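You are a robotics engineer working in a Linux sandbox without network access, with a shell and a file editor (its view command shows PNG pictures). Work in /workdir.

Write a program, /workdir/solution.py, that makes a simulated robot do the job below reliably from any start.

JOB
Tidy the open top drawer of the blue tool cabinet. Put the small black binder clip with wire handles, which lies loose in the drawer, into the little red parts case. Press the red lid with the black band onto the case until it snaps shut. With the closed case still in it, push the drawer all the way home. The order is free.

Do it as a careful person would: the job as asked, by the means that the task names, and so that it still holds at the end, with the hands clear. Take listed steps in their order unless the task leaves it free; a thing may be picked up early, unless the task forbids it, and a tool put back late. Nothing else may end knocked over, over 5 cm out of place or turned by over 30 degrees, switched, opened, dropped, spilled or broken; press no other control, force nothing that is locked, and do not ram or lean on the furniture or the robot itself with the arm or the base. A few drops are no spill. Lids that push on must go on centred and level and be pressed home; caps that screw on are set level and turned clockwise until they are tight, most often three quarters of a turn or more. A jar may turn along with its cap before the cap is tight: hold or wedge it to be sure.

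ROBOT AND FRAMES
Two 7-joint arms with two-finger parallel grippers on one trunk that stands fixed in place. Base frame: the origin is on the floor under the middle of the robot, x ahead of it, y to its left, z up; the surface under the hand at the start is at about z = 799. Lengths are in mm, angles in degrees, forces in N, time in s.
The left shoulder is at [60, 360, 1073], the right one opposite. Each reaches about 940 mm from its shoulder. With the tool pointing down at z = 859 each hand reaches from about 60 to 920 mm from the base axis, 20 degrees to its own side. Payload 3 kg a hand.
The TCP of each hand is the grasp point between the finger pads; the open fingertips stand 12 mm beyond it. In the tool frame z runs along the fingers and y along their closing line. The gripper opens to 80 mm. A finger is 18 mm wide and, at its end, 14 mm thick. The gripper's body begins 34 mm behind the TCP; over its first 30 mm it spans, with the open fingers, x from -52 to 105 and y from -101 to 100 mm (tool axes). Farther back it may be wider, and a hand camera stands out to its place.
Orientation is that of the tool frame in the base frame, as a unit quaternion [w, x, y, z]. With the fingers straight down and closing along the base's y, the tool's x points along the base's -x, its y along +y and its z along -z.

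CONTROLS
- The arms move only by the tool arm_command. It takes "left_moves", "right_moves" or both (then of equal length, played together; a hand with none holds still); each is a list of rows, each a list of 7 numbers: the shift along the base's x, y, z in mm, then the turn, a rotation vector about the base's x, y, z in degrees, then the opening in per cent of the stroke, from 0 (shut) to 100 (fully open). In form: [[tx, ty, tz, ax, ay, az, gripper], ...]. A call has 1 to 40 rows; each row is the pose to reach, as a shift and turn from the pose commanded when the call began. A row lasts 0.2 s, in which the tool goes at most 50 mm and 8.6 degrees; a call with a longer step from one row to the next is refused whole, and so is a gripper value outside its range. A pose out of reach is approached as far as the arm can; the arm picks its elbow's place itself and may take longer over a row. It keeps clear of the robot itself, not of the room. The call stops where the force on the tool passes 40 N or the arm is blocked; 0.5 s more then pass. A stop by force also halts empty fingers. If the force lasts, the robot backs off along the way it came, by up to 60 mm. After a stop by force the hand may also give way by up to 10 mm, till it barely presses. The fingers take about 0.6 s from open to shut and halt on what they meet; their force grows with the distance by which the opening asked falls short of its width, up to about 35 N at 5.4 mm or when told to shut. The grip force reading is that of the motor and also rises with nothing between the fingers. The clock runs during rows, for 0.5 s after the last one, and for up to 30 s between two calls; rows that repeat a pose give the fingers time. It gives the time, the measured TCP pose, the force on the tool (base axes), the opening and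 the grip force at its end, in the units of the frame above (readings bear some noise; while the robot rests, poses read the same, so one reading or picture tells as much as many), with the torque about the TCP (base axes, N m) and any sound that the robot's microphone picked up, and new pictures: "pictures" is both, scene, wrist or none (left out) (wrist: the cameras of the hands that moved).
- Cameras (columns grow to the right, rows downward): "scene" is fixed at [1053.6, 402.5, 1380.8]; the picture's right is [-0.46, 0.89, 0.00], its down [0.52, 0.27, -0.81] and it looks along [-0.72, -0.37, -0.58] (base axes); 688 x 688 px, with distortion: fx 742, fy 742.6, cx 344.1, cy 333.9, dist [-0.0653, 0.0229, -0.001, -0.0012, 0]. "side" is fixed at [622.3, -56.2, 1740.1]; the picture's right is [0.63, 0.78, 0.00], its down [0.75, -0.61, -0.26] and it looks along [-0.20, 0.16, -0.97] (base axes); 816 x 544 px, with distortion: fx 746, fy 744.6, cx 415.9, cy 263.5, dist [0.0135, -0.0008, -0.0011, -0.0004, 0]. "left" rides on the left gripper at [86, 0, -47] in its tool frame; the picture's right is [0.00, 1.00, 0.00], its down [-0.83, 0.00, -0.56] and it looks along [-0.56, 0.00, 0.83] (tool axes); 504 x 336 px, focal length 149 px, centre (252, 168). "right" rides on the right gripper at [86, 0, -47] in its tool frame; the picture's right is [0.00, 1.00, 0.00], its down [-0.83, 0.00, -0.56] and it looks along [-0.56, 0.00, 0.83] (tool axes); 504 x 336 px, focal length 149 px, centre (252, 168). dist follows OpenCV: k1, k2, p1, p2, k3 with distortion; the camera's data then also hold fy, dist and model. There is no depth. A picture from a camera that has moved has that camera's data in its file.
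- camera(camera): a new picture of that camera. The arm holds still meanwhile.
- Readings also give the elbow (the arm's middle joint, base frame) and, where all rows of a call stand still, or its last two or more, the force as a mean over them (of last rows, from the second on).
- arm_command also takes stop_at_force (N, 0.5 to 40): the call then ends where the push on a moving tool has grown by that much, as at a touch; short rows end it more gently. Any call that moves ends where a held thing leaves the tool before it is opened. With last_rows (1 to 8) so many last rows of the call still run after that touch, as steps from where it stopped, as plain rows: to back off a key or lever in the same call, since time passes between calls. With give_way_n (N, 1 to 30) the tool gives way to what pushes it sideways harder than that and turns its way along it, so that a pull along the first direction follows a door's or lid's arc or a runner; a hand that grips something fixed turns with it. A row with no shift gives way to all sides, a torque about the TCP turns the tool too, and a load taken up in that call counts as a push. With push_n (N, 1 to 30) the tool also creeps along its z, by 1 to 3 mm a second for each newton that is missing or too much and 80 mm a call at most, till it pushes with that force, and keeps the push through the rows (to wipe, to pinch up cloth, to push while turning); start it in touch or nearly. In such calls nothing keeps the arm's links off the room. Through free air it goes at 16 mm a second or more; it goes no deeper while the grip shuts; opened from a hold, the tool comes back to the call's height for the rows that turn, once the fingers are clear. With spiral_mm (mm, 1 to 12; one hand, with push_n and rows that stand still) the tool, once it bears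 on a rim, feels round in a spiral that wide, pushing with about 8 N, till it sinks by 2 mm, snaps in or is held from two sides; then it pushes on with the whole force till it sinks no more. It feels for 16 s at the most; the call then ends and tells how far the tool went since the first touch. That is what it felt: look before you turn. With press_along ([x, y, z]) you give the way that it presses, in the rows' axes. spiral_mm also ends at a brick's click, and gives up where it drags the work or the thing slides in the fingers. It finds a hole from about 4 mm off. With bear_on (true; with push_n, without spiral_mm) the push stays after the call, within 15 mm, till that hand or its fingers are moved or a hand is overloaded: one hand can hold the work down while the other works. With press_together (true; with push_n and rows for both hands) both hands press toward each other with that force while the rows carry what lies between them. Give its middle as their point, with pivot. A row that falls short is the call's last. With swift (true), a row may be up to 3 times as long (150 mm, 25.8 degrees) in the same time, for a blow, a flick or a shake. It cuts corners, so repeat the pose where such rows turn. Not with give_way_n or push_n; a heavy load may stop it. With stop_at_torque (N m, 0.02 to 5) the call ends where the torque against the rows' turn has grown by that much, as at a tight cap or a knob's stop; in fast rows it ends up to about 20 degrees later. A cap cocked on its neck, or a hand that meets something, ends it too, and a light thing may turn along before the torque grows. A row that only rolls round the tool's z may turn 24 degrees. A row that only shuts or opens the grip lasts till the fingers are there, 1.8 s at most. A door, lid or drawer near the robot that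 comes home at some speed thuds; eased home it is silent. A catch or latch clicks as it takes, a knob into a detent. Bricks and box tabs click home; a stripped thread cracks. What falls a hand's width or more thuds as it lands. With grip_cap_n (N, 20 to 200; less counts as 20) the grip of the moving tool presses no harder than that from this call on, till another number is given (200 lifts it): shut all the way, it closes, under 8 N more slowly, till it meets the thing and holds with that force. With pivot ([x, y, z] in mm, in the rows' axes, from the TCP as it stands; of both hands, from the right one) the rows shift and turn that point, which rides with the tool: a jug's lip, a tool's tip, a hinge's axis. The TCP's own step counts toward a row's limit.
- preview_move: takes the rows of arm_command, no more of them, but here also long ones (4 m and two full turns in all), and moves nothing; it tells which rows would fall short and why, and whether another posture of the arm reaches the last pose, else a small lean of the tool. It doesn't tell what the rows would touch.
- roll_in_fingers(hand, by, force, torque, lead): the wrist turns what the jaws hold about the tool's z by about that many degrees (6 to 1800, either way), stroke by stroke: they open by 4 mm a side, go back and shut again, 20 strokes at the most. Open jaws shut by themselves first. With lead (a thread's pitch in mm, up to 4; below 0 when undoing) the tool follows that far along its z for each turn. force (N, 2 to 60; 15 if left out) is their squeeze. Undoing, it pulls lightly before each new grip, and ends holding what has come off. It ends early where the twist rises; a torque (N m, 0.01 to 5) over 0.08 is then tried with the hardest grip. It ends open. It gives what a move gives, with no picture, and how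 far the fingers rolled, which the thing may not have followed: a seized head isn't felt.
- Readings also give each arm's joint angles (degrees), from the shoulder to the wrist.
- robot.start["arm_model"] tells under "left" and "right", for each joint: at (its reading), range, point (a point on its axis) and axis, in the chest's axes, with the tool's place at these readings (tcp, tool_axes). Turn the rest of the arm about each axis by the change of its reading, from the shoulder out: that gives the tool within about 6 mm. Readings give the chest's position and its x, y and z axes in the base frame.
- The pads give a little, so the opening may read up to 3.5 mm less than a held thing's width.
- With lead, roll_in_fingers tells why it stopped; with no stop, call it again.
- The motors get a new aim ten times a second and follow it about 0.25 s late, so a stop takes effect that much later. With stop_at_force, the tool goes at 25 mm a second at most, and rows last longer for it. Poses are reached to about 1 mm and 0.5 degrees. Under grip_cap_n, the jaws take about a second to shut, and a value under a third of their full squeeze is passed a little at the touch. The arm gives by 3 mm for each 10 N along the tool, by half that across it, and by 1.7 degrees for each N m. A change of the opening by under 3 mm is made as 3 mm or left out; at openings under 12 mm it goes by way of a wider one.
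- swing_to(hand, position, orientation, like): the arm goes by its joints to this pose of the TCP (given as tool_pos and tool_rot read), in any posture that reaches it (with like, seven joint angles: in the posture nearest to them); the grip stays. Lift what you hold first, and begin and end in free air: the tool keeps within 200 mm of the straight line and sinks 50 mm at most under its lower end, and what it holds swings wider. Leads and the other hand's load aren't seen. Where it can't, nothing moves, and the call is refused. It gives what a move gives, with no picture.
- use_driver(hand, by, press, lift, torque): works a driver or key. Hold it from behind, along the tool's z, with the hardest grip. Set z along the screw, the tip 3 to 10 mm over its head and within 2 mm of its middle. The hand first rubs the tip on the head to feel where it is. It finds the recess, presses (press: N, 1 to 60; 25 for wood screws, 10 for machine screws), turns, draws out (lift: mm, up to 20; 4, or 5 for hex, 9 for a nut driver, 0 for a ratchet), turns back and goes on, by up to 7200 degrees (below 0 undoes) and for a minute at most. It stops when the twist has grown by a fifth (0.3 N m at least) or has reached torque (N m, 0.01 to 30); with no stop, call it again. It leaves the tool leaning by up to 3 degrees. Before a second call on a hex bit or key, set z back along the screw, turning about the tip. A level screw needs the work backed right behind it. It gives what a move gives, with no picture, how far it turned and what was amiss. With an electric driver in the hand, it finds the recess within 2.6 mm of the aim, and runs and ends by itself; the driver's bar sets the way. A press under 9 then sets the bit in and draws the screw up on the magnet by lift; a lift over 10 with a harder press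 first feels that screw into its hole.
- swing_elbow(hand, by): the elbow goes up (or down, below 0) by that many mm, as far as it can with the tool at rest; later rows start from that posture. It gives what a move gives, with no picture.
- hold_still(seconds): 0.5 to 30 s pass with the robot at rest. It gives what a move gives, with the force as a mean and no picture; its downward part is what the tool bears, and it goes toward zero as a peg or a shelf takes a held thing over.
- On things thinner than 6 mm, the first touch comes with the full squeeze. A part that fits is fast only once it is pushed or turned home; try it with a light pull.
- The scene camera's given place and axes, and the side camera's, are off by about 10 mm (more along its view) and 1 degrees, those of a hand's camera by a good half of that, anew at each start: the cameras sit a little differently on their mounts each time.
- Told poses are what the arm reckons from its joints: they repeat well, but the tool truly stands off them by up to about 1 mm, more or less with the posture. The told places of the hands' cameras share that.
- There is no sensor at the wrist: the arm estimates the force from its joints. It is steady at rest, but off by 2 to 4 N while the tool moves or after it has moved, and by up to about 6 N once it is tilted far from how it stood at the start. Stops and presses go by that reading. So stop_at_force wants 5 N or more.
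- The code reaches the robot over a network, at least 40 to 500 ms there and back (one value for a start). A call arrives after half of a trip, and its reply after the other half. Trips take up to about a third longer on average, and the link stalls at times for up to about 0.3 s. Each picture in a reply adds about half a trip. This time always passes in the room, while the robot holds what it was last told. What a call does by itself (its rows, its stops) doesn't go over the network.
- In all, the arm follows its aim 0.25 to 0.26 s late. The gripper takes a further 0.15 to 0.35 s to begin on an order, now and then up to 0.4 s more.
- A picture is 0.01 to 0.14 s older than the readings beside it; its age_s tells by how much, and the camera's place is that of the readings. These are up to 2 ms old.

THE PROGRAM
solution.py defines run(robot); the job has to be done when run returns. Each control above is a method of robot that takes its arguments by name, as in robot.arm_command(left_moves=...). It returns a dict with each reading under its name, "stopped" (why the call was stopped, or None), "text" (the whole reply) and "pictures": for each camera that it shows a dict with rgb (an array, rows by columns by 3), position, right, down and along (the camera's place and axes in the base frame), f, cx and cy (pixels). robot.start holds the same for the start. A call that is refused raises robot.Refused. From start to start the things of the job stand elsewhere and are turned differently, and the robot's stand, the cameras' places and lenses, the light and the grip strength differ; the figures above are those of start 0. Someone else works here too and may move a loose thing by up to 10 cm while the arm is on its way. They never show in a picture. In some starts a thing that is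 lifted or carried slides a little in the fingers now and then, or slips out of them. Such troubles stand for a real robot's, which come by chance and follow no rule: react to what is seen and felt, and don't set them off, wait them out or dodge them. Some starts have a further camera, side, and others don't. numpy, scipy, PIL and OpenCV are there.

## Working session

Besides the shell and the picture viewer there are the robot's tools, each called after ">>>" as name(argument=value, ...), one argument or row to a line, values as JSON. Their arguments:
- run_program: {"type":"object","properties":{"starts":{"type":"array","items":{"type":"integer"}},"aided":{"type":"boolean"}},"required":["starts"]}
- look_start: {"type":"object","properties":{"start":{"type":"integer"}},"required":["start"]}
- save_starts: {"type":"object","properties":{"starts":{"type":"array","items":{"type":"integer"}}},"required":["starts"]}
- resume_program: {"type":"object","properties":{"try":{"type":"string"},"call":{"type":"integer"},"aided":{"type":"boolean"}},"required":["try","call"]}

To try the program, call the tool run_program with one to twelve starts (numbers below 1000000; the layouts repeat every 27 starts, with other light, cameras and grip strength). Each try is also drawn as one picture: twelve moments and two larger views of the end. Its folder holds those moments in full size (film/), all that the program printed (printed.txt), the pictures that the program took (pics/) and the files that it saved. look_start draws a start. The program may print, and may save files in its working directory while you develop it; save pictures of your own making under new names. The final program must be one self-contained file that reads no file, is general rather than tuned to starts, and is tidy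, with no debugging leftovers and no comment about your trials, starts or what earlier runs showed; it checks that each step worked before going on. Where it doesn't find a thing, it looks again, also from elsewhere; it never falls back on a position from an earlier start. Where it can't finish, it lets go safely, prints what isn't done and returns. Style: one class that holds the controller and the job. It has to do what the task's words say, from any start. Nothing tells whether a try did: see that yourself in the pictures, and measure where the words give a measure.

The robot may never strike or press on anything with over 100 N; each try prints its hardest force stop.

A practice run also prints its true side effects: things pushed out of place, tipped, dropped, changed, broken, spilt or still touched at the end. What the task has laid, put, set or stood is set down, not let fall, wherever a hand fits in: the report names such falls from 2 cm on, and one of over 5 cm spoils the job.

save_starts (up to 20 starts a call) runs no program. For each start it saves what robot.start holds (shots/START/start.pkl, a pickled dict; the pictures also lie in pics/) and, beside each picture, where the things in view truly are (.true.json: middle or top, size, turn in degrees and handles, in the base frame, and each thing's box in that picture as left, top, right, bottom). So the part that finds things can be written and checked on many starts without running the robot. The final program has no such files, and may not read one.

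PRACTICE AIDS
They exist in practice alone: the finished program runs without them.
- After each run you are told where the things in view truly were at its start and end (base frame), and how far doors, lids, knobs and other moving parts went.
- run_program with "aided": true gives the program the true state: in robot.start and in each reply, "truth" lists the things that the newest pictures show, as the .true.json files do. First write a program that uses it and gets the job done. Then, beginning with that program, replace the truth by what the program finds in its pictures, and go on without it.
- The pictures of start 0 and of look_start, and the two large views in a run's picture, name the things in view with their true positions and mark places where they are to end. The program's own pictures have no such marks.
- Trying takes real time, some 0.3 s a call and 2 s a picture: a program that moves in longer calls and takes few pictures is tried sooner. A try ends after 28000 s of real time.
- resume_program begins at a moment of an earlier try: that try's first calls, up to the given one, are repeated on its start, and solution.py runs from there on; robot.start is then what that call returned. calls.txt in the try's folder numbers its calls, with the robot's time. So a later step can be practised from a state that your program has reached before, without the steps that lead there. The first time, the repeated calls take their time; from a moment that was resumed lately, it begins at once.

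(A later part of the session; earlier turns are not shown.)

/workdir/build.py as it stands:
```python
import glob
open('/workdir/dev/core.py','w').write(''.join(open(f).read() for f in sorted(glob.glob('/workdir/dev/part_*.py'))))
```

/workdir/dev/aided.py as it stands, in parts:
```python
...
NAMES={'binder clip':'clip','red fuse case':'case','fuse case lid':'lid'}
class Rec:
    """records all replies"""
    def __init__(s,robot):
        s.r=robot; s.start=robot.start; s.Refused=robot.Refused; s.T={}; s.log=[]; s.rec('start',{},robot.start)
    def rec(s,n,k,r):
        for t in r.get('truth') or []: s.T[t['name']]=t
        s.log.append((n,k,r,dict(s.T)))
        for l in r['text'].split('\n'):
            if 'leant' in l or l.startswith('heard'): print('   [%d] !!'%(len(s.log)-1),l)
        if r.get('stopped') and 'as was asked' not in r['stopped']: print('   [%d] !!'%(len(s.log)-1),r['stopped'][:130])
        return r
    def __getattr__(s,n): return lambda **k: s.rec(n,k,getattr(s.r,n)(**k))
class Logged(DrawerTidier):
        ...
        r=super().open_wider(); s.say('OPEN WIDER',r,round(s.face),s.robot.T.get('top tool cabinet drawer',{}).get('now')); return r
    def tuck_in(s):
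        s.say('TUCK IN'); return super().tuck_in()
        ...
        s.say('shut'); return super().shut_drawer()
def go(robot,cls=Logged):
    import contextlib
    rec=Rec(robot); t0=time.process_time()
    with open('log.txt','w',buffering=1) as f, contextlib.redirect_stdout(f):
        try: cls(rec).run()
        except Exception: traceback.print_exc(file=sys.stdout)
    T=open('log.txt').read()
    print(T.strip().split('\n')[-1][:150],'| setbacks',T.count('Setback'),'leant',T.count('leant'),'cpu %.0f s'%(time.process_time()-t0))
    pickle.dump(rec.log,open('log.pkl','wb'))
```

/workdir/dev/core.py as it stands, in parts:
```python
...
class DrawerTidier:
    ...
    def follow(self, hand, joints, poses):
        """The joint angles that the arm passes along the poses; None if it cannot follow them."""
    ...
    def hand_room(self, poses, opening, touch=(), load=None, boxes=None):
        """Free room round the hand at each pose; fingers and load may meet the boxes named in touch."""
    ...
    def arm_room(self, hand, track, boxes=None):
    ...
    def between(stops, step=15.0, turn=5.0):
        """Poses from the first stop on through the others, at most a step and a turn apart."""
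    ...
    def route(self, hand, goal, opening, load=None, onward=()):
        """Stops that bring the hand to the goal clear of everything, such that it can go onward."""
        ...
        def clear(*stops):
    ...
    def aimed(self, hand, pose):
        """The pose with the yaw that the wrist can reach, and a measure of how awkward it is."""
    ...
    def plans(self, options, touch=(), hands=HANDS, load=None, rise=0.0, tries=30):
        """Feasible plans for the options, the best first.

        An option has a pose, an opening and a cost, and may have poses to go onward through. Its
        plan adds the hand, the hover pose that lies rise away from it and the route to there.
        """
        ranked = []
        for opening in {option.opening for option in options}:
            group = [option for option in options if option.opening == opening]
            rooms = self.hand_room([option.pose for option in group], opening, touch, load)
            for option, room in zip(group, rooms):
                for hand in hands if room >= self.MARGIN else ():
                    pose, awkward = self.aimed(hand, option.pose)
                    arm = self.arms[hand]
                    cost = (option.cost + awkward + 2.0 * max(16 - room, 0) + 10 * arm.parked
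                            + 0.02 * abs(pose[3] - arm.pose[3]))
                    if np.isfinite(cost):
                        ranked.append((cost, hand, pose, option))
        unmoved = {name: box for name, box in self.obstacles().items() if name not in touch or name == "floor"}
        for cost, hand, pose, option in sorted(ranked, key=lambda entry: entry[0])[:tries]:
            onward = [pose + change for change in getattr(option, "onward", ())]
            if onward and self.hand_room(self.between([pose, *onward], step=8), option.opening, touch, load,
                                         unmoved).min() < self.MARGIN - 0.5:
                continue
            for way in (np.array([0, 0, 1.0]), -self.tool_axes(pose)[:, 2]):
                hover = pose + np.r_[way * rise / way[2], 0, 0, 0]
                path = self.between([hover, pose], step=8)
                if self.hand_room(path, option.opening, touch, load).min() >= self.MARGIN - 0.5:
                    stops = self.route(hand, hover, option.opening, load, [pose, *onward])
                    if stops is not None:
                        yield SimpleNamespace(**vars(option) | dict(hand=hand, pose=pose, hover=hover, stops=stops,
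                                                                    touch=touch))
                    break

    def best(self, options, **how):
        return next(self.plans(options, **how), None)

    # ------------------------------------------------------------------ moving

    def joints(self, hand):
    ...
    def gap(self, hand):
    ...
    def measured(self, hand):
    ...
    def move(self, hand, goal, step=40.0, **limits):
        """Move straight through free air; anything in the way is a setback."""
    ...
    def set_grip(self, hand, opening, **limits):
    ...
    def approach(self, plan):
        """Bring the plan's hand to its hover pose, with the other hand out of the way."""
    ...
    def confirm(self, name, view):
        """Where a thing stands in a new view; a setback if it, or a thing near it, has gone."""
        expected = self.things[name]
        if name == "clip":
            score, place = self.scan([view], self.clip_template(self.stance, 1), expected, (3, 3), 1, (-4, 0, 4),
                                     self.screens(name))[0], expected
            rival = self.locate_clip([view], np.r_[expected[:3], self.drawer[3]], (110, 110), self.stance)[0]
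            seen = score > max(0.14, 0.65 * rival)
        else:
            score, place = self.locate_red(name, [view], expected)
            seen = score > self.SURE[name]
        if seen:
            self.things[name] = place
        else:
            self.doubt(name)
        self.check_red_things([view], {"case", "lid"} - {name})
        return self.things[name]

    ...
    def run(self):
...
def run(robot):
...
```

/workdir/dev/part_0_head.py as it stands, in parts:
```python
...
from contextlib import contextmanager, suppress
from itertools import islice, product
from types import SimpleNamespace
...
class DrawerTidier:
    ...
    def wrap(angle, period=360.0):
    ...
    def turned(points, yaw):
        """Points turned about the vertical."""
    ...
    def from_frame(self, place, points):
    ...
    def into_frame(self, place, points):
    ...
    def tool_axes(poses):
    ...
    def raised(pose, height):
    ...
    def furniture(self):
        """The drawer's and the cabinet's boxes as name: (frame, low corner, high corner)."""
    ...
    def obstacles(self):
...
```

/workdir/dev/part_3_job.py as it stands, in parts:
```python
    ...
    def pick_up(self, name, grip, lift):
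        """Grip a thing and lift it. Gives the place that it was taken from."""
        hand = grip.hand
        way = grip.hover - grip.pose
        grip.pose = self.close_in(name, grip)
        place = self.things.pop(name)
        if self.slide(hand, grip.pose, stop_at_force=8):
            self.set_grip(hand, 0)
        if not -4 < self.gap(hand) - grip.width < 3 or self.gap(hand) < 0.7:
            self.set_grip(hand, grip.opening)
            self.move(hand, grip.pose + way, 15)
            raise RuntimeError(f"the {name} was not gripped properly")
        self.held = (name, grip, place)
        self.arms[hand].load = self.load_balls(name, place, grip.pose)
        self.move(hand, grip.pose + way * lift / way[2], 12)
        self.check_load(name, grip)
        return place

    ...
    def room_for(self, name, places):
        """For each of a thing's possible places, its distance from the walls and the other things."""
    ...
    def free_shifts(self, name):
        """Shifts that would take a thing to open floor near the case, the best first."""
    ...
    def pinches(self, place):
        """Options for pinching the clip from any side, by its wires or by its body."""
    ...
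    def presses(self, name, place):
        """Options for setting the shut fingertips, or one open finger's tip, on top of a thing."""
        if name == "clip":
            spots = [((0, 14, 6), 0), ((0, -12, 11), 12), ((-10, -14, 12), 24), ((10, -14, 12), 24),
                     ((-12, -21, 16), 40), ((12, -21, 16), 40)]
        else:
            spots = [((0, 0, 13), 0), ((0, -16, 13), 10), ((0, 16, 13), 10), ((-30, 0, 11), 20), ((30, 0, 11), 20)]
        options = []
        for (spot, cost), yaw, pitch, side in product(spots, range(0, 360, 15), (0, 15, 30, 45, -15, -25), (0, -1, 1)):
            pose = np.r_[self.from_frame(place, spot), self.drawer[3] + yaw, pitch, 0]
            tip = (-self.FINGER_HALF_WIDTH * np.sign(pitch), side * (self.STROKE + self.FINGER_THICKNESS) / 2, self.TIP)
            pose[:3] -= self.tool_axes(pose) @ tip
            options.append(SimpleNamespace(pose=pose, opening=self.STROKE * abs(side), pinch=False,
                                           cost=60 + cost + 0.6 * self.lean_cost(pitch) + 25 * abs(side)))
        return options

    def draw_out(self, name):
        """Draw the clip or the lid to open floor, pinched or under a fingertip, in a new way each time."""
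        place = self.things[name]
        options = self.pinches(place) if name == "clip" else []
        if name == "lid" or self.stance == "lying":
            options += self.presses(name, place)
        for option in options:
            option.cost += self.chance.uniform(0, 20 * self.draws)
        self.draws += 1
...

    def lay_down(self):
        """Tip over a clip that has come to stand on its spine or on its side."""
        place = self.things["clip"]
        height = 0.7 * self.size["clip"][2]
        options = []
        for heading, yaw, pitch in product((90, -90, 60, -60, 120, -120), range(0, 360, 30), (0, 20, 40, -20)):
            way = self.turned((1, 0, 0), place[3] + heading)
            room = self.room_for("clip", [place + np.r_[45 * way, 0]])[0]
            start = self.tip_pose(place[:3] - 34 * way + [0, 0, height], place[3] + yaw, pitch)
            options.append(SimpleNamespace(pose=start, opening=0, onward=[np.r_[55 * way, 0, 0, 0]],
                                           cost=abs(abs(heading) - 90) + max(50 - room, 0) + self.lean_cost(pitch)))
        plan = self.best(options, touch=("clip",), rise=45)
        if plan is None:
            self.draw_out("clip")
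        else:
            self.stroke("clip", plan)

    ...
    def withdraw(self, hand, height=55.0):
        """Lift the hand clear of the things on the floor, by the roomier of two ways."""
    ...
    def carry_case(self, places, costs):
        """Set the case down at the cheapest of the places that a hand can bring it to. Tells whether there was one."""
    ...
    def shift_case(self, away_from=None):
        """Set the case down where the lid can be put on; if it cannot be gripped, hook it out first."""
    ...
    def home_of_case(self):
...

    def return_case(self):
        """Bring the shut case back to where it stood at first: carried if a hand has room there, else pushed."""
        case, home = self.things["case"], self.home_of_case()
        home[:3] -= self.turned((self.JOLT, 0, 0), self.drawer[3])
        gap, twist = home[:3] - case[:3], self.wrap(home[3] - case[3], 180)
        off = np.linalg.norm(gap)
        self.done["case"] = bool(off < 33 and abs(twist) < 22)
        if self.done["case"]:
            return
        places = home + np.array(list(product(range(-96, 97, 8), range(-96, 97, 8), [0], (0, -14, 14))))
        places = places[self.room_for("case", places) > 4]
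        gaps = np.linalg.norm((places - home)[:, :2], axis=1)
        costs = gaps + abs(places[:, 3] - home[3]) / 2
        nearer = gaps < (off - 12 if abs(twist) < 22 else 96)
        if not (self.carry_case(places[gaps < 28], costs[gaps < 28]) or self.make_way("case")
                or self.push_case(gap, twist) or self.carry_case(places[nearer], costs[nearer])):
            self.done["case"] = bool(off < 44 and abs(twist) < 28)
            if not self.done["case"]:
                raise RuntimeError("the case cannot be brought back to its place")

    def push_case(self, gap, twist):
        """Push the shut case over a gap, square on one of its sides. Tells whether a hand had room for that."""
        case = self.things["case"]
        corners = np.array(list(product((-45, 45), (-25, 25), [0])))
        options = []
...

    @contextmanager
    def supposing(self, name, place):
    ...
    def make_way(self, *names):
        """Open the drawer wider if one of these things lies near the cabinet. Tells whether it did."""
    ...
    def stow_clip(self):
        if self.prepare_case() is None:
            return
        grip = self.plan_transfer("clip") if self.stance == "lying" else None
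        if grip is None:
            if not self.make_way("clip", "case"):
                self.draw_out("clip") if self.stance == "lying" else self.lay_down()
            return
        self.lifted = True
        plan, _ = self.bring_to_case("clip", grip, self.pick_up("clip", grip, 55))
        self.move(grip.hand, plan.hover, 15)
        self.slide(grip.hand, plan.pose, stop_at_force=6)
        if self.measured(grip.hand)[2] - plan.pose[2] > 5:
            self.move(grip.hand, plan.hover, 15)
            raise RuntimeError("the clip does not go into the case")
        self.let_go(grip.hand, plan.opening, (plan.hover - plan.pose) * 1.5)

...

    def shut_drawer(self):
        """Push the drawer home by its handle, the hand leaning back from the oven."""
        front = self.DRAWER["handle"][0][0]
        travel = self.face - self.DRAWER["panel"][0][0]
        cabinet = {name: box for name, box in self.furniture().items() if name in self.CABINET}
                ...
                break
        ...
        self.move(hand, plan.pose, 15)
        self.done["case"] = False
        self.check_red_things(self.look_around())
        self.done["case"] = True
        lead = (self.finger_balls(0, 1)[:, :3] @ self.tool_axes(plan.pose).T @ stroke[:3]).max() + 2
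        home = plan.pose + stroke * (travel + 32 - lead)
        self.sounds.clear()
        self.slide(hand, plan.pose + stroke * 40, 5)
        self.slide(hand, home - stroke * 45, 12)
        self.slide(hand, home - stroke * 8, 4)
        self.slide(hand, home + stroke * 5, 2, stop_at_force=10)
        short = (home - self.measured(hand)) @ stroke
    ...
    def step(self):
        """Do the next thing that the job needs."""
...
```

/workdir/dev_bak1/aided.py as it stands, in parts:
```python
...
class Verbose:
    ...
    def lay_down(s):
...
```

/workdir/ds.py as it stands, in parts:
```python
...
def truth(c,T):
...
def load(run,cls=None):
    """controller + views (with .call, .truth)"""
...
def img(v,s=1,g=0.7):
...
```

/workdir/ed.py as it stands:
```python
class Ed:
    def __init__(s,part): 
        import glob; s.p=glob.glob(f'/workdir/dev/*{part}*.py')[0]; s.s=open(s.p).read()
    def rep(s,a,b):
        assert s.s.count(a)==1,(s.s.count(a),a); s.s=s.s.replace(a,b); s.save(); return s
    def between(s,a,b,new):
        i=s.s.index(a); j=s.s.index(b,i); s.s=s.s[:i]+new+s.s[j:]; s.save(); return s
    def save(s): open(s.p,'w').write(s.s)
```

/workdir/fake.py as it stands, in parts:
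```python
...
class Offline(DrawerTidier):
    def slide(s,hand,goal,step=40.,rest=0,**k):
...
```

```bash
cd /workdir && python3 - <<'EOF'
s=open('dev/aided.py').read()
s=s.replace("    def tuck_in(s):",'''    def step(s):
        import copy
        d={k:v for k,v in vars(s).items() if k not in('robot','reading')}
        STATES[len(s.robot.log)-1]=copy.deepcopy(d)|{'reading':{k:v for k,v in s.reading.items() if k!='pictures'}}
        return super().step()
    def tuck_in(s):''')
s=s.replace("class Rec:","STATES={}\nclass Rec:")
s=s.replace("def go(robot,cls=Logged):","def go(robot,cls=Logged,resume=None):")
s=s.replace("        try: cls(rec).run()\n",'''        try:
            if resume:
                rec.start=pickle.load(open(f'/workdir/runs/{resume[0]}/log.pkl','rb'))[0][2]
            c=cls(rec)
            if resume:
                vars(c).update(pickle.load(open(f'/workdir/runs/{resume[0]}/states.pkl','rb'))[resume[1]])
            c.run()
''')
s=s.replace("    pickle.dump(rec.log,open('log.pkl','wb'))","    pickle.dump(rec.log,open('log.pkl','wb')); pickle.dump(STATES,open('states.pkl','wb'))")
open('dev/aided.py','w').write(s)
s=open('fake.py').read()
s+='''
def restore(run,call,cls=Offline):
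    r=R(); r.start=pickle.load(open(f'runs/{run}/log.pkl','rb'))[0][2]; c=cls(r); S=pickle.load(open(f'runs/{run}/states.pkl','rb'))
    vars(c).update(S[max(k for k in S if k<=call)]); return c
def from_log(run,call,cls=Offline):
    L=pickle.load(open(f'runs/{run}/log.pkl','rb')); r=R(); r.start=L[0][2]; c=cls(r)
    for n,k,x,T in L[:call+1]:
        if 'left_tool_pos' in x: c.reading=x
    t=truth(c,T); c.drawer,c.face=t['drawer'],t['face']
    for n in('case','lid','clip'): c.things[n]=t[n]
    for h,a in c.arms.items():
        a.pose=c.measured(h); a.pose=c.aimed(h,a.pose)[0]; a.opening=c.gap(h); a.parked=abs(a.pose[1])>440 and a.pose[2]>1100
    return c
def where(c,p): return np.r_[c.into_frame(c.drawer,p[:3]),c.wrap(p[3]-c.drawer[3]),p[4:]]
'''
open('fake.py','w').write(s)
EOF
cat > t43.py <<'EOF'
from fake import *
c=from_log('017_start5',999); self=c
print(c.drawer,c.face,{h:(where(c,a.pose),a.parked,c.joints(h)) for h,a in c.arms.items()})
front = self.DRAWER["handle"][0][0]; travel = self.face - self.DRAWER["panel"][0][0]
cabinet = {name: box for name, box in self.furniture().items() if name in self.CABINET}
options = [SimpleNamespace(pose=np.r_[self.from_frame(self.drawer, (front - 32, v, 921)), self.drawer[3] + yaw, pitch, 0], opening=0, cost=abs(v) / 10 + abs(pitch + 22) + abs(self.wrap(yaw, 180)))
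           for v in (0, -80, 80, -160, 160) for yaw, sign in ((0, -1), (-180, 1)) for pitch in (sign * 22, sign * 15, sign * 32)]
stroke = np.r_[self.turned((1, 0, 0), self.drawer[3]), 0, 0, 0]
for o in options:
    for h in c.HANDS:
        p,a=c.aimed(h,o.pose)
        if np.isfinite(a):
            tr=c.follow(h,c.joints(h),c.between([c.arms[h].pose,c.raised(p,50),p]))
            print(h,where(c,p),round(a),c.hand_room(p,0).round(),None if tr is None else tr[-1].round(),c.route(h,c.raised(p,50),0,None,[p]) is not None)
EOF
python3 t43.py | head -50
```

```text
[358.  50.   0.   0.] 351.1 {'left': (array([ -88.1,  490.1, 1129.8,  -49.7,   -0.2,    0.4]), True, array([ 18.8, -73.7, -38.2, 150.9, -36.8,  96.6, -48.6])), 'right': (array([ -88.1, -589.8, 1129.9,  -49.9,    0.1,    0.2]), True, array([ 30.8, -82.8, -41.4, 149.2, -42.8, 105.7,  60.2]))}
left [-83.5   0.  921.    0.  -22.    0. ] 0 [20.] None False
right [-83.5   0.  921.    0.  -22.    0. ] 0 [20.] None False
left [-83.5   0.  921.    0.  -15.    0. ] 0 [21.] None False
right [-83.5   0.  921.    0.  -15.    0. ] 0 [21.] None False
left [-83.5   0.  921.    0.  -32.    0. ] 0 [19.] None False
right [-83.5   0.  921.    0.  -32.    0. ] 0 [19.] None False
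left [ -83.5    0.   921.  -180.    22.     0. ] 0 [20.] None False
right [ -83.5    0.   921.  -180.    22.     0. ] 20 [20.] [156. -44. -87. 143. -79.  66. -59.] True
left [ -83.5    0.   921.  -180.    15.     0. ] 0 [21.] None False
right [ -83.5    0.   921.  -180.    15.     0. ] 22 [21.] [155. -52. -87. 142. -77.  69. -63.] True
left [ -83.5    0.   921.  -180.    32.     0. ] 0 [19.] None False
right [ -83.5    0.   921.  -180.    32.     0. ] 18 [19.] None False
left [-83.5 -80.  921.    0.  -22.    0. ] 0 [20.] None False
right [-83.5 -80.  921.    0.  -22.    0. ] 0 [20.] None False
left [-83.5 -80.  921.    0.  -15.    0. ] 0 [21.] None False
right [-83.5 -80.  921.    0.  -15.    0. ] 0 [21.] None False
left [-83.5 -80.  921.    0.  -32.    0. ] 0 [19.] None False
right [-83.5 -80.  921.    0.  -32.    0. ] 0 [19.] None False
left [ -83.5  -80.   921.  -180.    22.     0. ] 0 [20.] None False
right [ -83.5  -80.   921.  -180.    22.     0. ] 23 [20.] [138. -59. -78. 156. -87.  76. -61.] True
left [ -83.5  -80.   921.  -180.    15.     0. ] 0 [21.] None False
right [ -83.5  -80.   921.  -180.    15.     0. ] 25 [21.] [138. -64. -79. 154. -83.  78. -65.] True
left [ -83.5  -80.   921.  -180.    32.     0. ] 0 [19.] None True
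right [ -83.5  -80.   921.  -180.    32.     0. ] 20 [19.] [139. -50. -76. 158. -91.  75. -54.] True
left [-83.5  80.  921.    0.  -22.    0. ] 7 [20.] None False
left [-83.5  80.  921.    0.  -15.    0. ] 4 [21.] None False
right [-83.5  80.  921.    0.  -15.    0. ] 0 [21.] None False
left [-83.5  80.  921.    0.  -32.    0. ] 12 [19.] None False
left [ -83.5   80.   921.  -180.    22.     0. ] 7 [20.] None False
left [ -83.5   80.   921.  -180.    15.     0. ] 4 [21.] None False
right [ -83.5   80.   921.  -180.    15.     0. ] 20 [21.] None False
left [ -83.5   80.   921.  -180.    32.     0. ] 12 [19.] None False
left [ -83.5 -160.   921.    -0.   -22.     0. ] 0 [20.] None False
right [ -83.5 -160.   921.     0.   -22.     0. ] 3 [20.] None False
left [ -83.5 -160.   921.    -0.   -15.     0. ] 0 [21.] None False
right [ -83.5 -160.   921.     0.   -15.     0. ] 0 [21.] None False
right [ -83.5 -160.   921.     0.   -32.     0. ] 7 [19.] None False
left [ -83.5 -160.   921.  -180.    22.     0. ] 0 [20.] None True
right [ -83.5 -160.   921.  -180.    22.     0. ] 29 [20.] None False
left [ -83.5 -160.   921.  -180.    15.     0. ] 0 [21.] None True
right [ -83.5 -160.   921.  -180.    15.     0. ] 29 [21.] None False
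right [ -83.5 -160.   921.  -180.    32.     0. ] 30 [19.] None False
left [-83.5 160.  921.    0.  -22.    0. ] 23 [20.] None False
left [-83.5 160.  921.    0.  -15.    0. ] 19 [21.] None False
left [-83.5 160.  921.    0.  -32.    0. ] 29 [19.] None False
left [ -83.5  160.   921.  -180.    22.     0. ] 23 [20.] None False
left [ -83.5  160.   921.  -180.    15.     0. ] 19 [21.] None False
left [ -83.5  160.   921.  -180.    32.     0. ] 29 [19.] None False
```

```bash
cd /workdir && cat > t44.py <<'EOF'
from ds import *
run=sys.argv[1]; calls=list(map(int,sys.argv[2:]))
c,V=load(run)
ims=[img(v) for v in V if v.call in calls]
H=max(i.shape[0] for i in ims)
cv2.imwrite('viz/a.png',np.hstack([np.pad(i,((0,H-i.shape[0]),(0,0),(0,0))) for i in ims])[...,::-1])
print([(v.call,v.camera) for v in V if min(calls)-6<=v.call<=max(calls)+6])
EOF
python3 t44.py 017_start8 154 167
```

```text
[(149, 'right'), (154, 'right'), (160, 'scene'), (161, 'right'), (162, 'side'), (164, 'right'), (165, 'scene'), (166, 'right'), (167, 'side'), (170, 'left'), (173, 'right')]
```

View /workdir/viz/a.png

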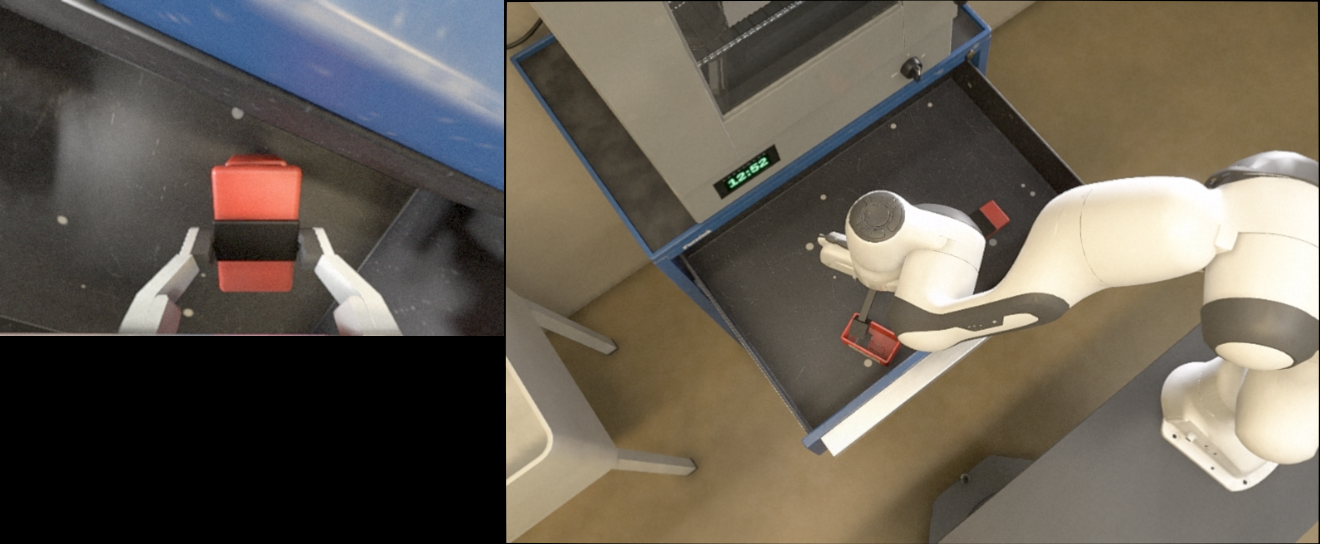

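```bash
cd /workdir && cp -r dev dev_bak2 && python3 - <<'EOF'
from ed import Ed
e=Ed('2_see')
e.rep('''            seen = score > self.SURE[name]
        if seen:''','''            hidden = any(arm.load is not None for arm in self.arms.values())
            seen = score > self.SURE[name] / (1 + hidden)
            place = place if score > self.SURE[name] else expected
        if seen:''')
e=Ed('1_robot')
e.between('        ranked = []\n','            if onward and self.hand_room','''        unmoved = {name: box for name, box in self.obstacles().items() if name not in touch or name == "floor"}
        ranked = []
        for opening in {option.opening for option in options}:
            group = [option for option in options if option.opening == opening]
            poses = np.array([option.pose for option in group])
            rooms = self.hand_room(poses, opening, touch, load)
            going = (rooms >= self.MARGIN) & [hasattr(option, "onward") for option in group]
            if going.any():
                ends = poses[going] + [option.onward[-1] for option in compress(group, going)]
                rooms[going] = np.minimum(rooms[going], self.hand_room(ends, opening, touch, load, unmoved))
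            for option, room in zip(group, rooms):
                for hand in hands if room >= self.MARGIN else ():
                    pose, awkward = self.aimed(hand, option.pose)
                    arm = self.arms[hand]
                    cost = (option.cost + awkward + 2.0 * max(16 - room, 0) + 10 * arm.parked
                            + 0.02 * abs(pose[3] - arm.pose[3]))
                    if np.isfinite(cost):
                        ranked.append((cost, hand, pose, option))
        for cost, hand, pose, option in sorted(ranked, key=lambda entry: entry[0])[:tries]:
            onward = [pose + change for change in getattr(option, "onward", ())]
''')
Ed('0_head').rep("import islice, product","import compress, islice, product")
e=Ed('3_job')
e.rep('''        self.lifted = True
        plan, _ = self.bring_to_case''','''        plan, _ = self.bring_to_case''')
e.rep('''        self.held = (name, grip, place)
''','''        self.held = (name, grip, place)
        self.lifted |= name == "clip"
''')
e.rep('''            spots = [((0, 0, 13), 0), ((0, -16, 13), 10), ((0, 16, 13), 10), ((-30, 0, 11), 20), ((30, 0, 11), 20)]
''','''            top = self.size[name][2]
            spots = [((x, y, top), abs(x) + abs(y)) for x, y in ((0, 0), (0, -10), (0, 10), (-24, 0), (24, 0))]
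''')
e.between('    def draw_out(self, name):','    def lay_down(self):','''    def drag(self, name, options, shifts):
        """Move a thing over the floor by the first shift that one of the options allows. Tells whether one did."""
        for shift in shifts:
            for option in options:
                option.onward = [np.r_[shift, 0, 0, 0]]
            plan = self.best(options, touch=(name, "floor"), rise=65, tries=12)
            if plan is not None:
                break
        else:
            return False
        hand, arm = plan.hand, self.arms[plan.hand]
        pose = self.close_in(name, plan)
        del self.things[name]
        if self.slide(hand, self.raised(pose, 5 if plan.pinch else 12), stop_at_force=8):
            touched = not self.slide(hand, self.raised(pose, -5), 2, stop_at_force=5)
            if plan.pinch:
                self.slide(hand, self.raised(arm.pose, 1))
                self.set_grip(hand, 0, grip_cap_n=20)
                if self.gap(hand) > 2:
                    self.slide(hand, arm.pose + np.r_[shift + (0, 0, 3), 0, 0, 0], 10, stop_at_force=15)
                self.set_grip(hand, plan.opening, grip_cap_n=200)
            elif touched:
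                self.slide(hand, arm.pose + np.r_[shift + (0, 0, -1.5), 0, 0, 0], 6, stop_at_force=20)
        self.withdraw(hand)
        return True

    def draw_out(self, name):
        """Draw the clip or the lid to open floor, pinched or under a fingertip, in a new way each time."""
        place = self.things[name]
        options = self.pinches(place) if name == "clip" else []
        if name == "lid" or self.stance == "lying":
            options += self.presses(name, place)
        for option in options:
            option.cost += self.chance.uniform(0, 20 * self.draws)
        self.draws += 1
        if not self.drag(name, options, self.free_shifts(name)[:16:2]):
            if np.linalg.norm((self.things["case"] - place)[:2]) > 170:
                raise RuntimeError(f"no hand can get at the {name}")
            self.shift_case(away_from=place)

''')
e.between('    def return_case(self):','    @contextmanager','''    def return_case(self):
        """Bring the shut case back to where it stood at first: carried if a hand has room there, else drawn."""
        case, home = self.things["case"], self.home_of_case()
        home[:3] -= self.turned((self.JOLT, 0, 0), self.drawer[3])
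        off, twist = np.linalg.norm((home - case)[:2]), abs(self.wrap(home[3] - case[3], 180))
        self.done["case"] = bool(off < 35 and twist < 23)
        if self.done["case"]:
            return
        places = home + np.array(list(product(range(-96, 97, 8), range(-96, 97, 8), [0], (0, -9, 9, -18, 18))))
        places = places[self.room_for("case", places) > 4]
        gaps = np.linalg.norm((places - home)[:, :2], axis=1)
        costs = gaps + abs(places[:, 3] - home[3]) / 2
        near, nearer = gaps < 30, gaps < (off - 12 if twist < 23 else 96)
        ends = [home[:3] + self.turned((radius, 0, 0), bearing)
                for radius, bearings in ((0, [0]), (16, range(0, 360, 90)), (28, range(0, 360, 45))) for bearing in bearings]
        shifts = [end - case[:3] for end in ends if self.room_for("case", [np.r_[end, case[3]]])[0] > 4]
        if not (self.carry_case(places[near], costs[near]) or self.make_way("case")
                or twist < 23 and self.drag("case", self.presses("case", case), shifts)
                or self.carry_case(places[nearer], costs[nearer])):
            self.done["case"] = bool(off < 44 and twist < 28)
            if not self.done["case"]:
                raise RuntimeError("the case cannot be brought back to its place")

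''')
e.between('    def shut_drawer(self):','        self.done["case"] = False\n','''    def plan_push(self, stroke, travel):
        """A plan for pushing the drawer's handle, with the lean that the hand takes on before it nears the oven."""
        front = self.DRAWER["handle"][0][0]
        cabinet = {name: box for name, box in self.furniture().items() if name in self.CABINET}
        options = [SimpleNamespace(pose=np.r_[self.from_frame(self.drawer, (front - 32, v, 921)),
                                              self.drawer[3] + yaw, sign * first, 0],
                                   lean=np.r_[0, 0, 0, 0, sign * (last - first), 0], opening=0,
                                   cost=abs(v) / 8 + abs(last - 22) + abs(last - first) / 2 + yaw / 12)
                   for v, (yaw, sign), (first, last) in product(
                       range(-240, 241, 80), ((0, -1), (180, 1)),
                       ((22, 22), (15, 15), (32, 32), (0, 22), (0, 15), (-15, 15), (-15, 22)))]
        for plan in self.plans(options, rise=50, tries=120):
            path = self.between([plan.pose, plan.pose + stroke * 40, plan.pose + plan.lean + stroke * max(travel / 2, 41),
                                 plan.pose + plan.lean + stroke * (travel + 22)])
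            track = self.follow(plan.hand, self.joints(plan.hand),
                                np.vstack([self.between([self.arms[plan.hand].pose, *plan.stops, plan.pose]), path]))
            if (track is not None and self.hand_room(path, 0, boxes=cabinet).min() > self.MARGIN
                    and self.arm_room(plan.hand, track[-len(path):], cabinet).min() > self.ARM_MARGIN):
                return plan
        raise RuntimeError("no hand can push the drawer home")

    def shut_drawer(self):
        """Push the drawer home by its handle, after a last look at the case."""
        stroke = np.r_[self.turned((1, 0, 0), self.drawer[3]), 0, 0, 0]
        travel = self.face - self.DRAWER["panel"][0][0]
        plan = self.plan_push(stroke, travel)
        hand, leaning = plan.hand, plan.pose + plan.lean
        self.approach(plan)
        self.move(hand, plan.pose, 15)
''')
e.rep('''self.tool_axes(plan.pose).T @ stroke[:3]).max() + 2
        home = plan.pose + stroke * (travel + 32 - lead)
        self.sounds.clear()
        self.slide(hand, plan.pose + stroke * 40, 5)
        self.slide(hand, home - stroke * 45, 12)
        self.slide(hand, home - stroke * 8, 4)
''','''self.tool_axes(leaning).T @ stroke[:3]).max() + 2
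        home = leaning + stroke * (travel + 32 - lead)
        for goal, step in ((plan.pose + stroke * 40, 5), (leaning + stroke * travel / 2, 12),
                           (home - stroke * 45, 12), (home - stroke * 8, 4)):
            if (goal - self.arms[hand].pose) @ stroke > 0 and (home - goal) @ stroke > 7 and not self.slide(hand, goal, step):
                break
''')
s=open('dev/aided.py').read()
s=s.replace("                vars(c).update(pickle.load(open(f'/workdir/runs/{resume[0]}/states.pkl','rb'))[resume[1]])\n","                vars(c).update(pickle.load(open(f'/workdir/runs/{resume[0]}/states.pkl','rb'))[resume[1]])\n")
open('dev/aided.py','w').write(s)
EOF
python3 build.py; cat > t43.py <<'EOF'
from fake import *
c=from_log('017_start5',999); t0=time.time()
p=c.plan_push(np.r_[c.turned((1,0,0),c.drawer[3]),0,0,0],c.face+17); print(p.hand,where(c,p.pose),p.lean,time.time()-t0)
class M(Offline):
    def close_in(s,name,plan): print(plan.hand,where(s,plan.pose),plan.opening,getattr(plan,'onward',None)); raise StopIteration
c=from_log('017_start8',999,M); c.done.update(lid=True,clip=True); c.size['case']=np.add(c.SIZE['lid'],(0,0,40)); del c.things['lid'],c.things['clip']; c.case_home=np.array([99.6,241.7,799,33.2])
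t0=time.time()
try: c.return_case()
except StopIteration: print(time.time()-t0)
EOF
python3 t43.py
```

```text
left [-83.5   0.  921.    0.   15.    0. ] [  0   0   0   0 -37   0] 1.264615535736084
left [ 46.5 123.7 867.4 -15.   30.    0. ] 80.0 [array([36.6, 64.7,  0. ,  0. ,  0. ,  0. ])]
0.75653076171875
```

>>> run_program(
  starts=[5,8,4,9,10,11],
  aided=true,
)

```text
start 5: the program ran to its end; ended at 1053 s after 516 calls; force stops 2, the hardest at 40 N; side effects: none; picture: runs/018_start5/film.png
truly, at the start (base frame, mm): binder clip middle [437.0, 177.0, 807.0], turned -160.0 degrees; red fuse case middle [643.0, -163.0, 819.0], turned -108.0 degrees; top tool cabinet drawer middle [501.0, 50.0, 841.0], slid to 330.0 (shut 0.0, open 375.0); lab oven heat dial middle [699.0, -110.0, 1032.0], turned to -0.0 degrees (shut 0.0, open 270.0); lab oven door middle [716.0, 47.0, 1315.0], turned to 0.0 degrees (shut 0.0, open 110.0); fuse case lid middle [530.0, -100.0, 806.0], turned 90.0 degrees
truly, at the end (base frame, mm): binder clip middle [961.0, -168.0, 805.0], turned -13.0 degrees; red fuse case middle [960.0, -164.0, 819.0], turned -108.0 degrees; top tool cabinet drawer middle [831.0, 50.0, 841.0], slid to 0.0 (shut 0.0, open 375.0); lab oven heat dial middle [699.0, -110.0, 1032.0], turned to -0.0 degrees (shut 0.0, open 270.0); second tool cabinet drawer middle [831.0, 50.0, 694.0], slid to 0.0 (shut 0.0, open 375.0); lab oven door middle [716.0, 47.0, 1315.0], turned to 0.0 degrees (shut 0.0, open 110.0); fuse case lid middle [960.0, -164.0, 846.0], turned -109.0 degrees; third tool cabinet drawer middle [831.0, 50.0, 547.0], slid to 0.0 (shut 0.0, open 375.0)
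truly, parts that move: top tool cabinet drawer slides from 0 (shut) to 375 (open) mm: 330 at the start, -0 to 370 on the way, 0 at the end; lab oven heat dial turns from 0 (shut) to 270 (open) degrees: -0 at the start, -0 to -0 on the way, -0 at the end; lab oven door turns from 0 (shut) to 110 (open) degrees: 0 at the start, 0 to 0 on the way, 0 at the end; second tool cabinet drawer slides from 0 (shut) to 375 (open) mm: 0 at the start, 0 to 0 on the way, 0 at the end; third tool cabinet drawer slides from 0 (shut) to 375 (open) mm: 0 at the start, 0 to 0 on the way, 0 at the end
The job is done. | setbacks 0 leant 0 cpu 182 s

start 8: the program ran to its end; ended at 252 s after 133 calls; force stops 0; side effects: none; picture: runs/018_start8/film.png
truly, at the start (base frame, mm): binder clip middle [657.0, 65.0, 807.0], turned 111.0 degrees; red fuse case middle [548.0, 142.0, 819.0], turned -147.0 degrees; top tool cabinet drawer middle [551.0, -100.0, 841.0], slid to 330.0 (shut 0.0, open 375.0); lab oven heat dial middle [749.0, -260.0, 1032.0], turned to -0.0 degrees (shut 0.0, open 270.0); lab oven door middle [766.0, -103.0, 1315.0], turned to 0.0 degrees (shut 0.0, open 110.0); fuse case lid middle [580.0, -250.0, 806.0], turned 90.0 degrees
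truly, at the end (base frame, mm): red fuse case middle [900.0, 119.0, 819.0], turned -138.0 degrees; top tool cabinet drawer middle [881.0, -100.0, 841.0], slid to 0.0 (shut 0.0, open 375.0); lab oven heat dial middle [749.0, -260.0, 1032.0], turned to -0.0 degrees (shut 0.0, open 270.0); second tool cabinet drawer middle [881.0, -100.0, 694.0], slid to 0.0 (shut 0.0, open 375.0); fuse case lid middle [900.0, 119.0, 846.0], turned -138.0 degrees; lab oven door middle [766.0, -103.0, 1315.0], turned to 0.0 degrees (shut 0.0, open 110.0); third tool cabinet drawer middle [881.0, -100.0, 547.0], slid to 0.0 (shut 0.0, open 375.0)
truly, parts that move: top tool cabinet drawer slides from 0 (shut) to 375 (open) mm: 330 at the start, -0 to 330 on the way, 0 at the end; lab oven heat dial turns from 0 (shut) to 270 (open) degrees: -0 at the start, -0 to -0 on the way, -0 at the end; lab oven door turns from 0 (shut) to 110 (open) degrees: 0 at the start, 0 to 0 on the way, 0 at the end; second tool cabinet drawer slides from 0 (shut) to 375 (open) mm: 0 at the start, 0 to 0 on the way, 0 at the end; third tool cabinet drawer slides from 0 (shut) to 375 (open) mm: 0 at the start, 0 to 0 on the way, 0 at the end
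The job is done. | setbacks 0 leant 0 cpu 26 s

start 4: the program ran to its end; ended at 283 s after 142 calls; force stops 0; side effects: none; picture: runs/018_start4/film.png
truly, at the start (base frame, mm): binder clip middle [367.0, 166.0, 807.0], turned 21.0 degrees; red fuse case middle [536.0, -74.0, 819.0], turned -10.0 degrees; top tool cabinet drawer middle [401.0, 50.0, 841.0], slid to 330.0 (shut 0.0, open 375.0); lab oven heat dial middle [599.0, -110.0, 1032.0], turned to -0.0 degrees (shut 0.0, open 270.0); lab oven door middle [616.0, 47.0, 1315.0], turned to 0.0 degrees (shut 0.0, open 110.0); fuse case lid middle [430.0, -100.0, 806.0], turned 90.0 degrees
truly, at the end (base frame, mm): binder clip middle [895.0, -81.0, 811.0], turned -121.0 degrees; red fuse case middle [884.0, -74.0, 819.0], turned -29.0 degrees; top tool cabinet drawer middle [731.0, 50.0, 841.0], slid to 0.0 (shut 0.0, open 375.0); lab oven heat dial middle [599.0, -110.0, 1032.0], turned to -0.0 degrees (shut 0.0, open 270.0); second tool cabinet drawer middle [731.0, 50.0, 694.0], slid to 0.0 (shut 0.0, open 375.0); fuse case lid middle [884.0, -74.0, 846.0], turned -29.0 degrees; lab oven door middle [616.0, 47.0, 1315.0], turned to 0.0 degrees (shut 0.0, open 110.0); third tool cabinet drawer middle [731.0, 50.0, 547.0], slid to 0.0 (shut 0.0, open 375.0)
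truly, parts that move: top tool cabinet drawer slides from 0 (shut) to 375 (open) mm: 330 at the start, -0 to 369.9 on the way, 0 at the end; lab oven heat dial turns from 0 (shut) to 270 (open) degrees: -0 at the start, -0 to -0 on the way, -0 at the end; lab oven door turns from 0 (shut) to 110 (open) degrees: 0 at the start, 0 to 0 on the way, 0 at the end; second tool cabinet drawer slides from 0 (shut) to 375 (open) mm: 0 at the start, 0 to 0 on the way, 0 at the end; third tool cabinet drawer slides from 0 (shut) to 375 (open) mm: 0 at the start, 0 to 0 on the way, 0 at the end
The job is done. | setbacks 0 leant 0 cpu 40 s

start 9: the program ran to its end; ended at 236 s after 131 calls; force stops 0; side effects: none; picture: runs/018_start9/film.png
truly, at the start (base frame, mm): binder clip middle [716.0, 92.0, 807.0], turned 170.0 degrees; red fuse case middle [665.0, 291.0, 819.0], turned -84.0 degrees; top tool cabinet drawer middle [531.0, 105.0, 841.0], slid to 330.0 (shut 0.0, open 375.0); lab oven heat dial middle [558.0, -148.0, 1032.0], turned to -0.0 degrees (shut 0.0, open 270.0); lab oven door middle [681.0, -49.0, 1315.0], turned to 0.0 degrees (shut 0.0, open 110.0); fuse case lid middle [445.0, -21.0, 806.0], turned 45.0 degrees
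truly, at the end (base frame, mm): red fuse case middle [907.0, 49.0, 819.0], turned -84.0 degrees; top tool cabinet drawer middle [764.0, -128.0, 841.0], slid to 0.0 (shut 0.0, open 375.0); fuse case lid middle [907.0, 49.0, 846.0], turned 95.0 degrees; lab oven heat dial middle [558.0, -148.0, 1032.0], turned to -0.0 degrees (shut 0.0, open 270.0); second tool cabinet drawer middle [764.0, -128.0, 694.0], slid to 0.0 (shut 0.0, open 375.0); lab oven door middle [681.0, -49.0, 1315.0], turned to 0.0 degrees (shut 0.0, open 110.0); third tool cabinet drawer middle [764.0, -128.0, 547.0], slid to 0.0 (shut 0.0, open 375.0)
truly, parts that move: top tool cabinet drawer slides from 0 (shut) to 375 (open) mm: 330 at the start, -0 to 330 on the way, 0 at the end; lab oven heat dial turns from 0 (shut) to 270 (open) degrees: -0 at the start, -0 to -0 on the way, -0 at the end; lab oven door turns from 0 (shut) to 110 (open) degrees: 0 at the start, 0 to 0 on the way, 0 at the end; second tool cabinet drawer slides from 0 (shut) to 375 (open) mm: 0 at the start, 0 to 0 on the way, 0 at the end; third tool cabinet drawer slides from 0 (shut) to 375 (open) mm: 0 at the start, 0 to 0 on the way, 0 at the end
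The job is done. | setbacks 1 leant 0 cpu 31 s

start 10: the program ran to its end; ended at 268 s after 130 calls; force stops 1, the hardest at 43 N; side effects: none; picture: runs/018_start10/film.png
truly, at the start (base frame, mm): binder clip middle [563.0, 136.0, 807.0], turned -147.0 degrees; red fuse case middle [517.0, -62.0, 819.0], turned -129.0 degrees; top tool cabinet drawer middle [401.0, -50.0, 841.0], slid to 330.0 (shut 0.0, open 375.0); lab oven heat dial middle [599.0, -210.0, 1032.0], turned to -0.0 degrees (shut 0.0, open 270.0); lab oven door middle [616.0, -53.0, 1315.0], turned to 0.0 degrees (shut 0.0, open 110.0); fuse case lid middle [430.0, -200.0, 806.0], turned 90.0 degrees
truly, at the end (base frame, mm): red fuse case middle [842.0, -63.0, 819.0], turned -129.0 degrees; top tool cabinet drawer middle [731.0, -50.0, 841.0], slid to 0.0 (shut 0.0, open 375.0); lab oven heat dial middle [599.0, -210.0, 1032.0], turned to -0.0 degrees (shut 0.0, open 270.0); second tool cabinet drawer middle [731.0, -50.0, 694.0], slid to 0.0 (shut 0.0, open 375.0); fuse case lid middle [842.0, -63.0, 846.0], turned 51.0 degrees; lab oven door middle [616.0, -53.0, 1315.0], turned to 0.0 degrees (shut 0.0, open 110.0); third tool cabinet drawer middle [731.0, -50.0, 547.0], slid to 0.0 (shut 0.0, open 375.0)
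truly, parts that move: top tool cabinet drawer slides from 0 (shut) to 375 (open) mm: 330 at the start, 0 to 371.5 on the way, 0 at the end; lab oven heat dial turns from 0 (shut) to 270 (open) degrees: -0 at the start, -0 to -0 on the way, -0 at the end; lab oven door turns from 0 (shut) to 110 (open) degrees: 0 at the start, 0 to 0 on the way, 0 at the end; second tool cabinet drawer slides from 0 (shut) to 375 (open) mm: 0 at the start, 0 to 0 on the way, 0 at the end; third tool cabinet drawer slides from 0 (shut) to 375 (open) mm: 0 at the start, 0 to 0 on the way, 0 at the end
The job is done. | setbacks 0 leant 0 cpu 23 s

start 11: the program ran to its end; ended at 237 s after 111 calls; force stops 0; side effects: none; picture: runs/018_start11/film.png
truly, at the start (base frame, mm): binder clip middle [806.0, 110.0, 807.0], turned 128.0 degrees; red fuse case middle [686.0, 35.0, 819.0], turned -48.0 degrees; top tool cabinet drawer middle [602.0, 35.0, 841.0], slid to 330.0 (shut 0.0, open 375.0); lab oven heat dial middle [629.0, -219.0, 1032.0], turned to -0.0 degrees (shut 0.0, open 270.0); fuse case lid middle [516.0, -92.0, 806.0], turned 45.0 degrees; lab oven door middle [752.0, -120.0, 1315.0], turned to 0.0 degrees (shut 0.0, open 110.0)
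truly, at the end (base frame, mm): red fuse case middle [918.0, -205.0, 819.0], turned -48.0 degrees; top tool cabinet drawer middle [835.0, -199.0, 841.0], slid to 0.0 (shut 0.0, open 375.0); lab oven heat dial middle [629.0, -219.0, 1032.0], turned to -0.0 degrees (shut 0.0, open 270.0); fuse case lid middle [918.0, -205.0, 846.0], turned 132.0 degrees; second tool cabinet drawer middle [835.0, -199.0, 694.0], slid to 0.0 (shut 0.0, open 375.0); lab oven door middle [752.0, -120.0, 1315.0], turned to 0.0 degrees (shut 0.0, open 110.0); third tool cabinet drawer middle [835.0, -199.0, 547.0], slid to 0.0 (shut 0.0, open 375.0)
truly, parts that move: top tool cabinet drawer slides from 0 (shut) to 375 (open) mm: 330 at the start, 0 to 370.4 on the way, 0 at the end; lab oven heat dial turns from 0 (shut) to 270 (open) degrees: -0 at the start, -0 to -0 on the way, -0 at the end; lab oven door turns from 0 (shut) to 110 (open) degrees: 0 at the start, 0 to 0 on the way, 0 at the end; second tool cabinet drawer slides from 0 (shut) to 375 (open) mm: 0 at the start, 0 to 0 on the way, 0 at the end; third tool cabinet drawer slides from 0 (shut) to 375 (open) mm: 0 at the start, 0 to 0 on the way, 0 at the end
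The job is done. | setbacks 1 leant 0 cpu 29 s
```

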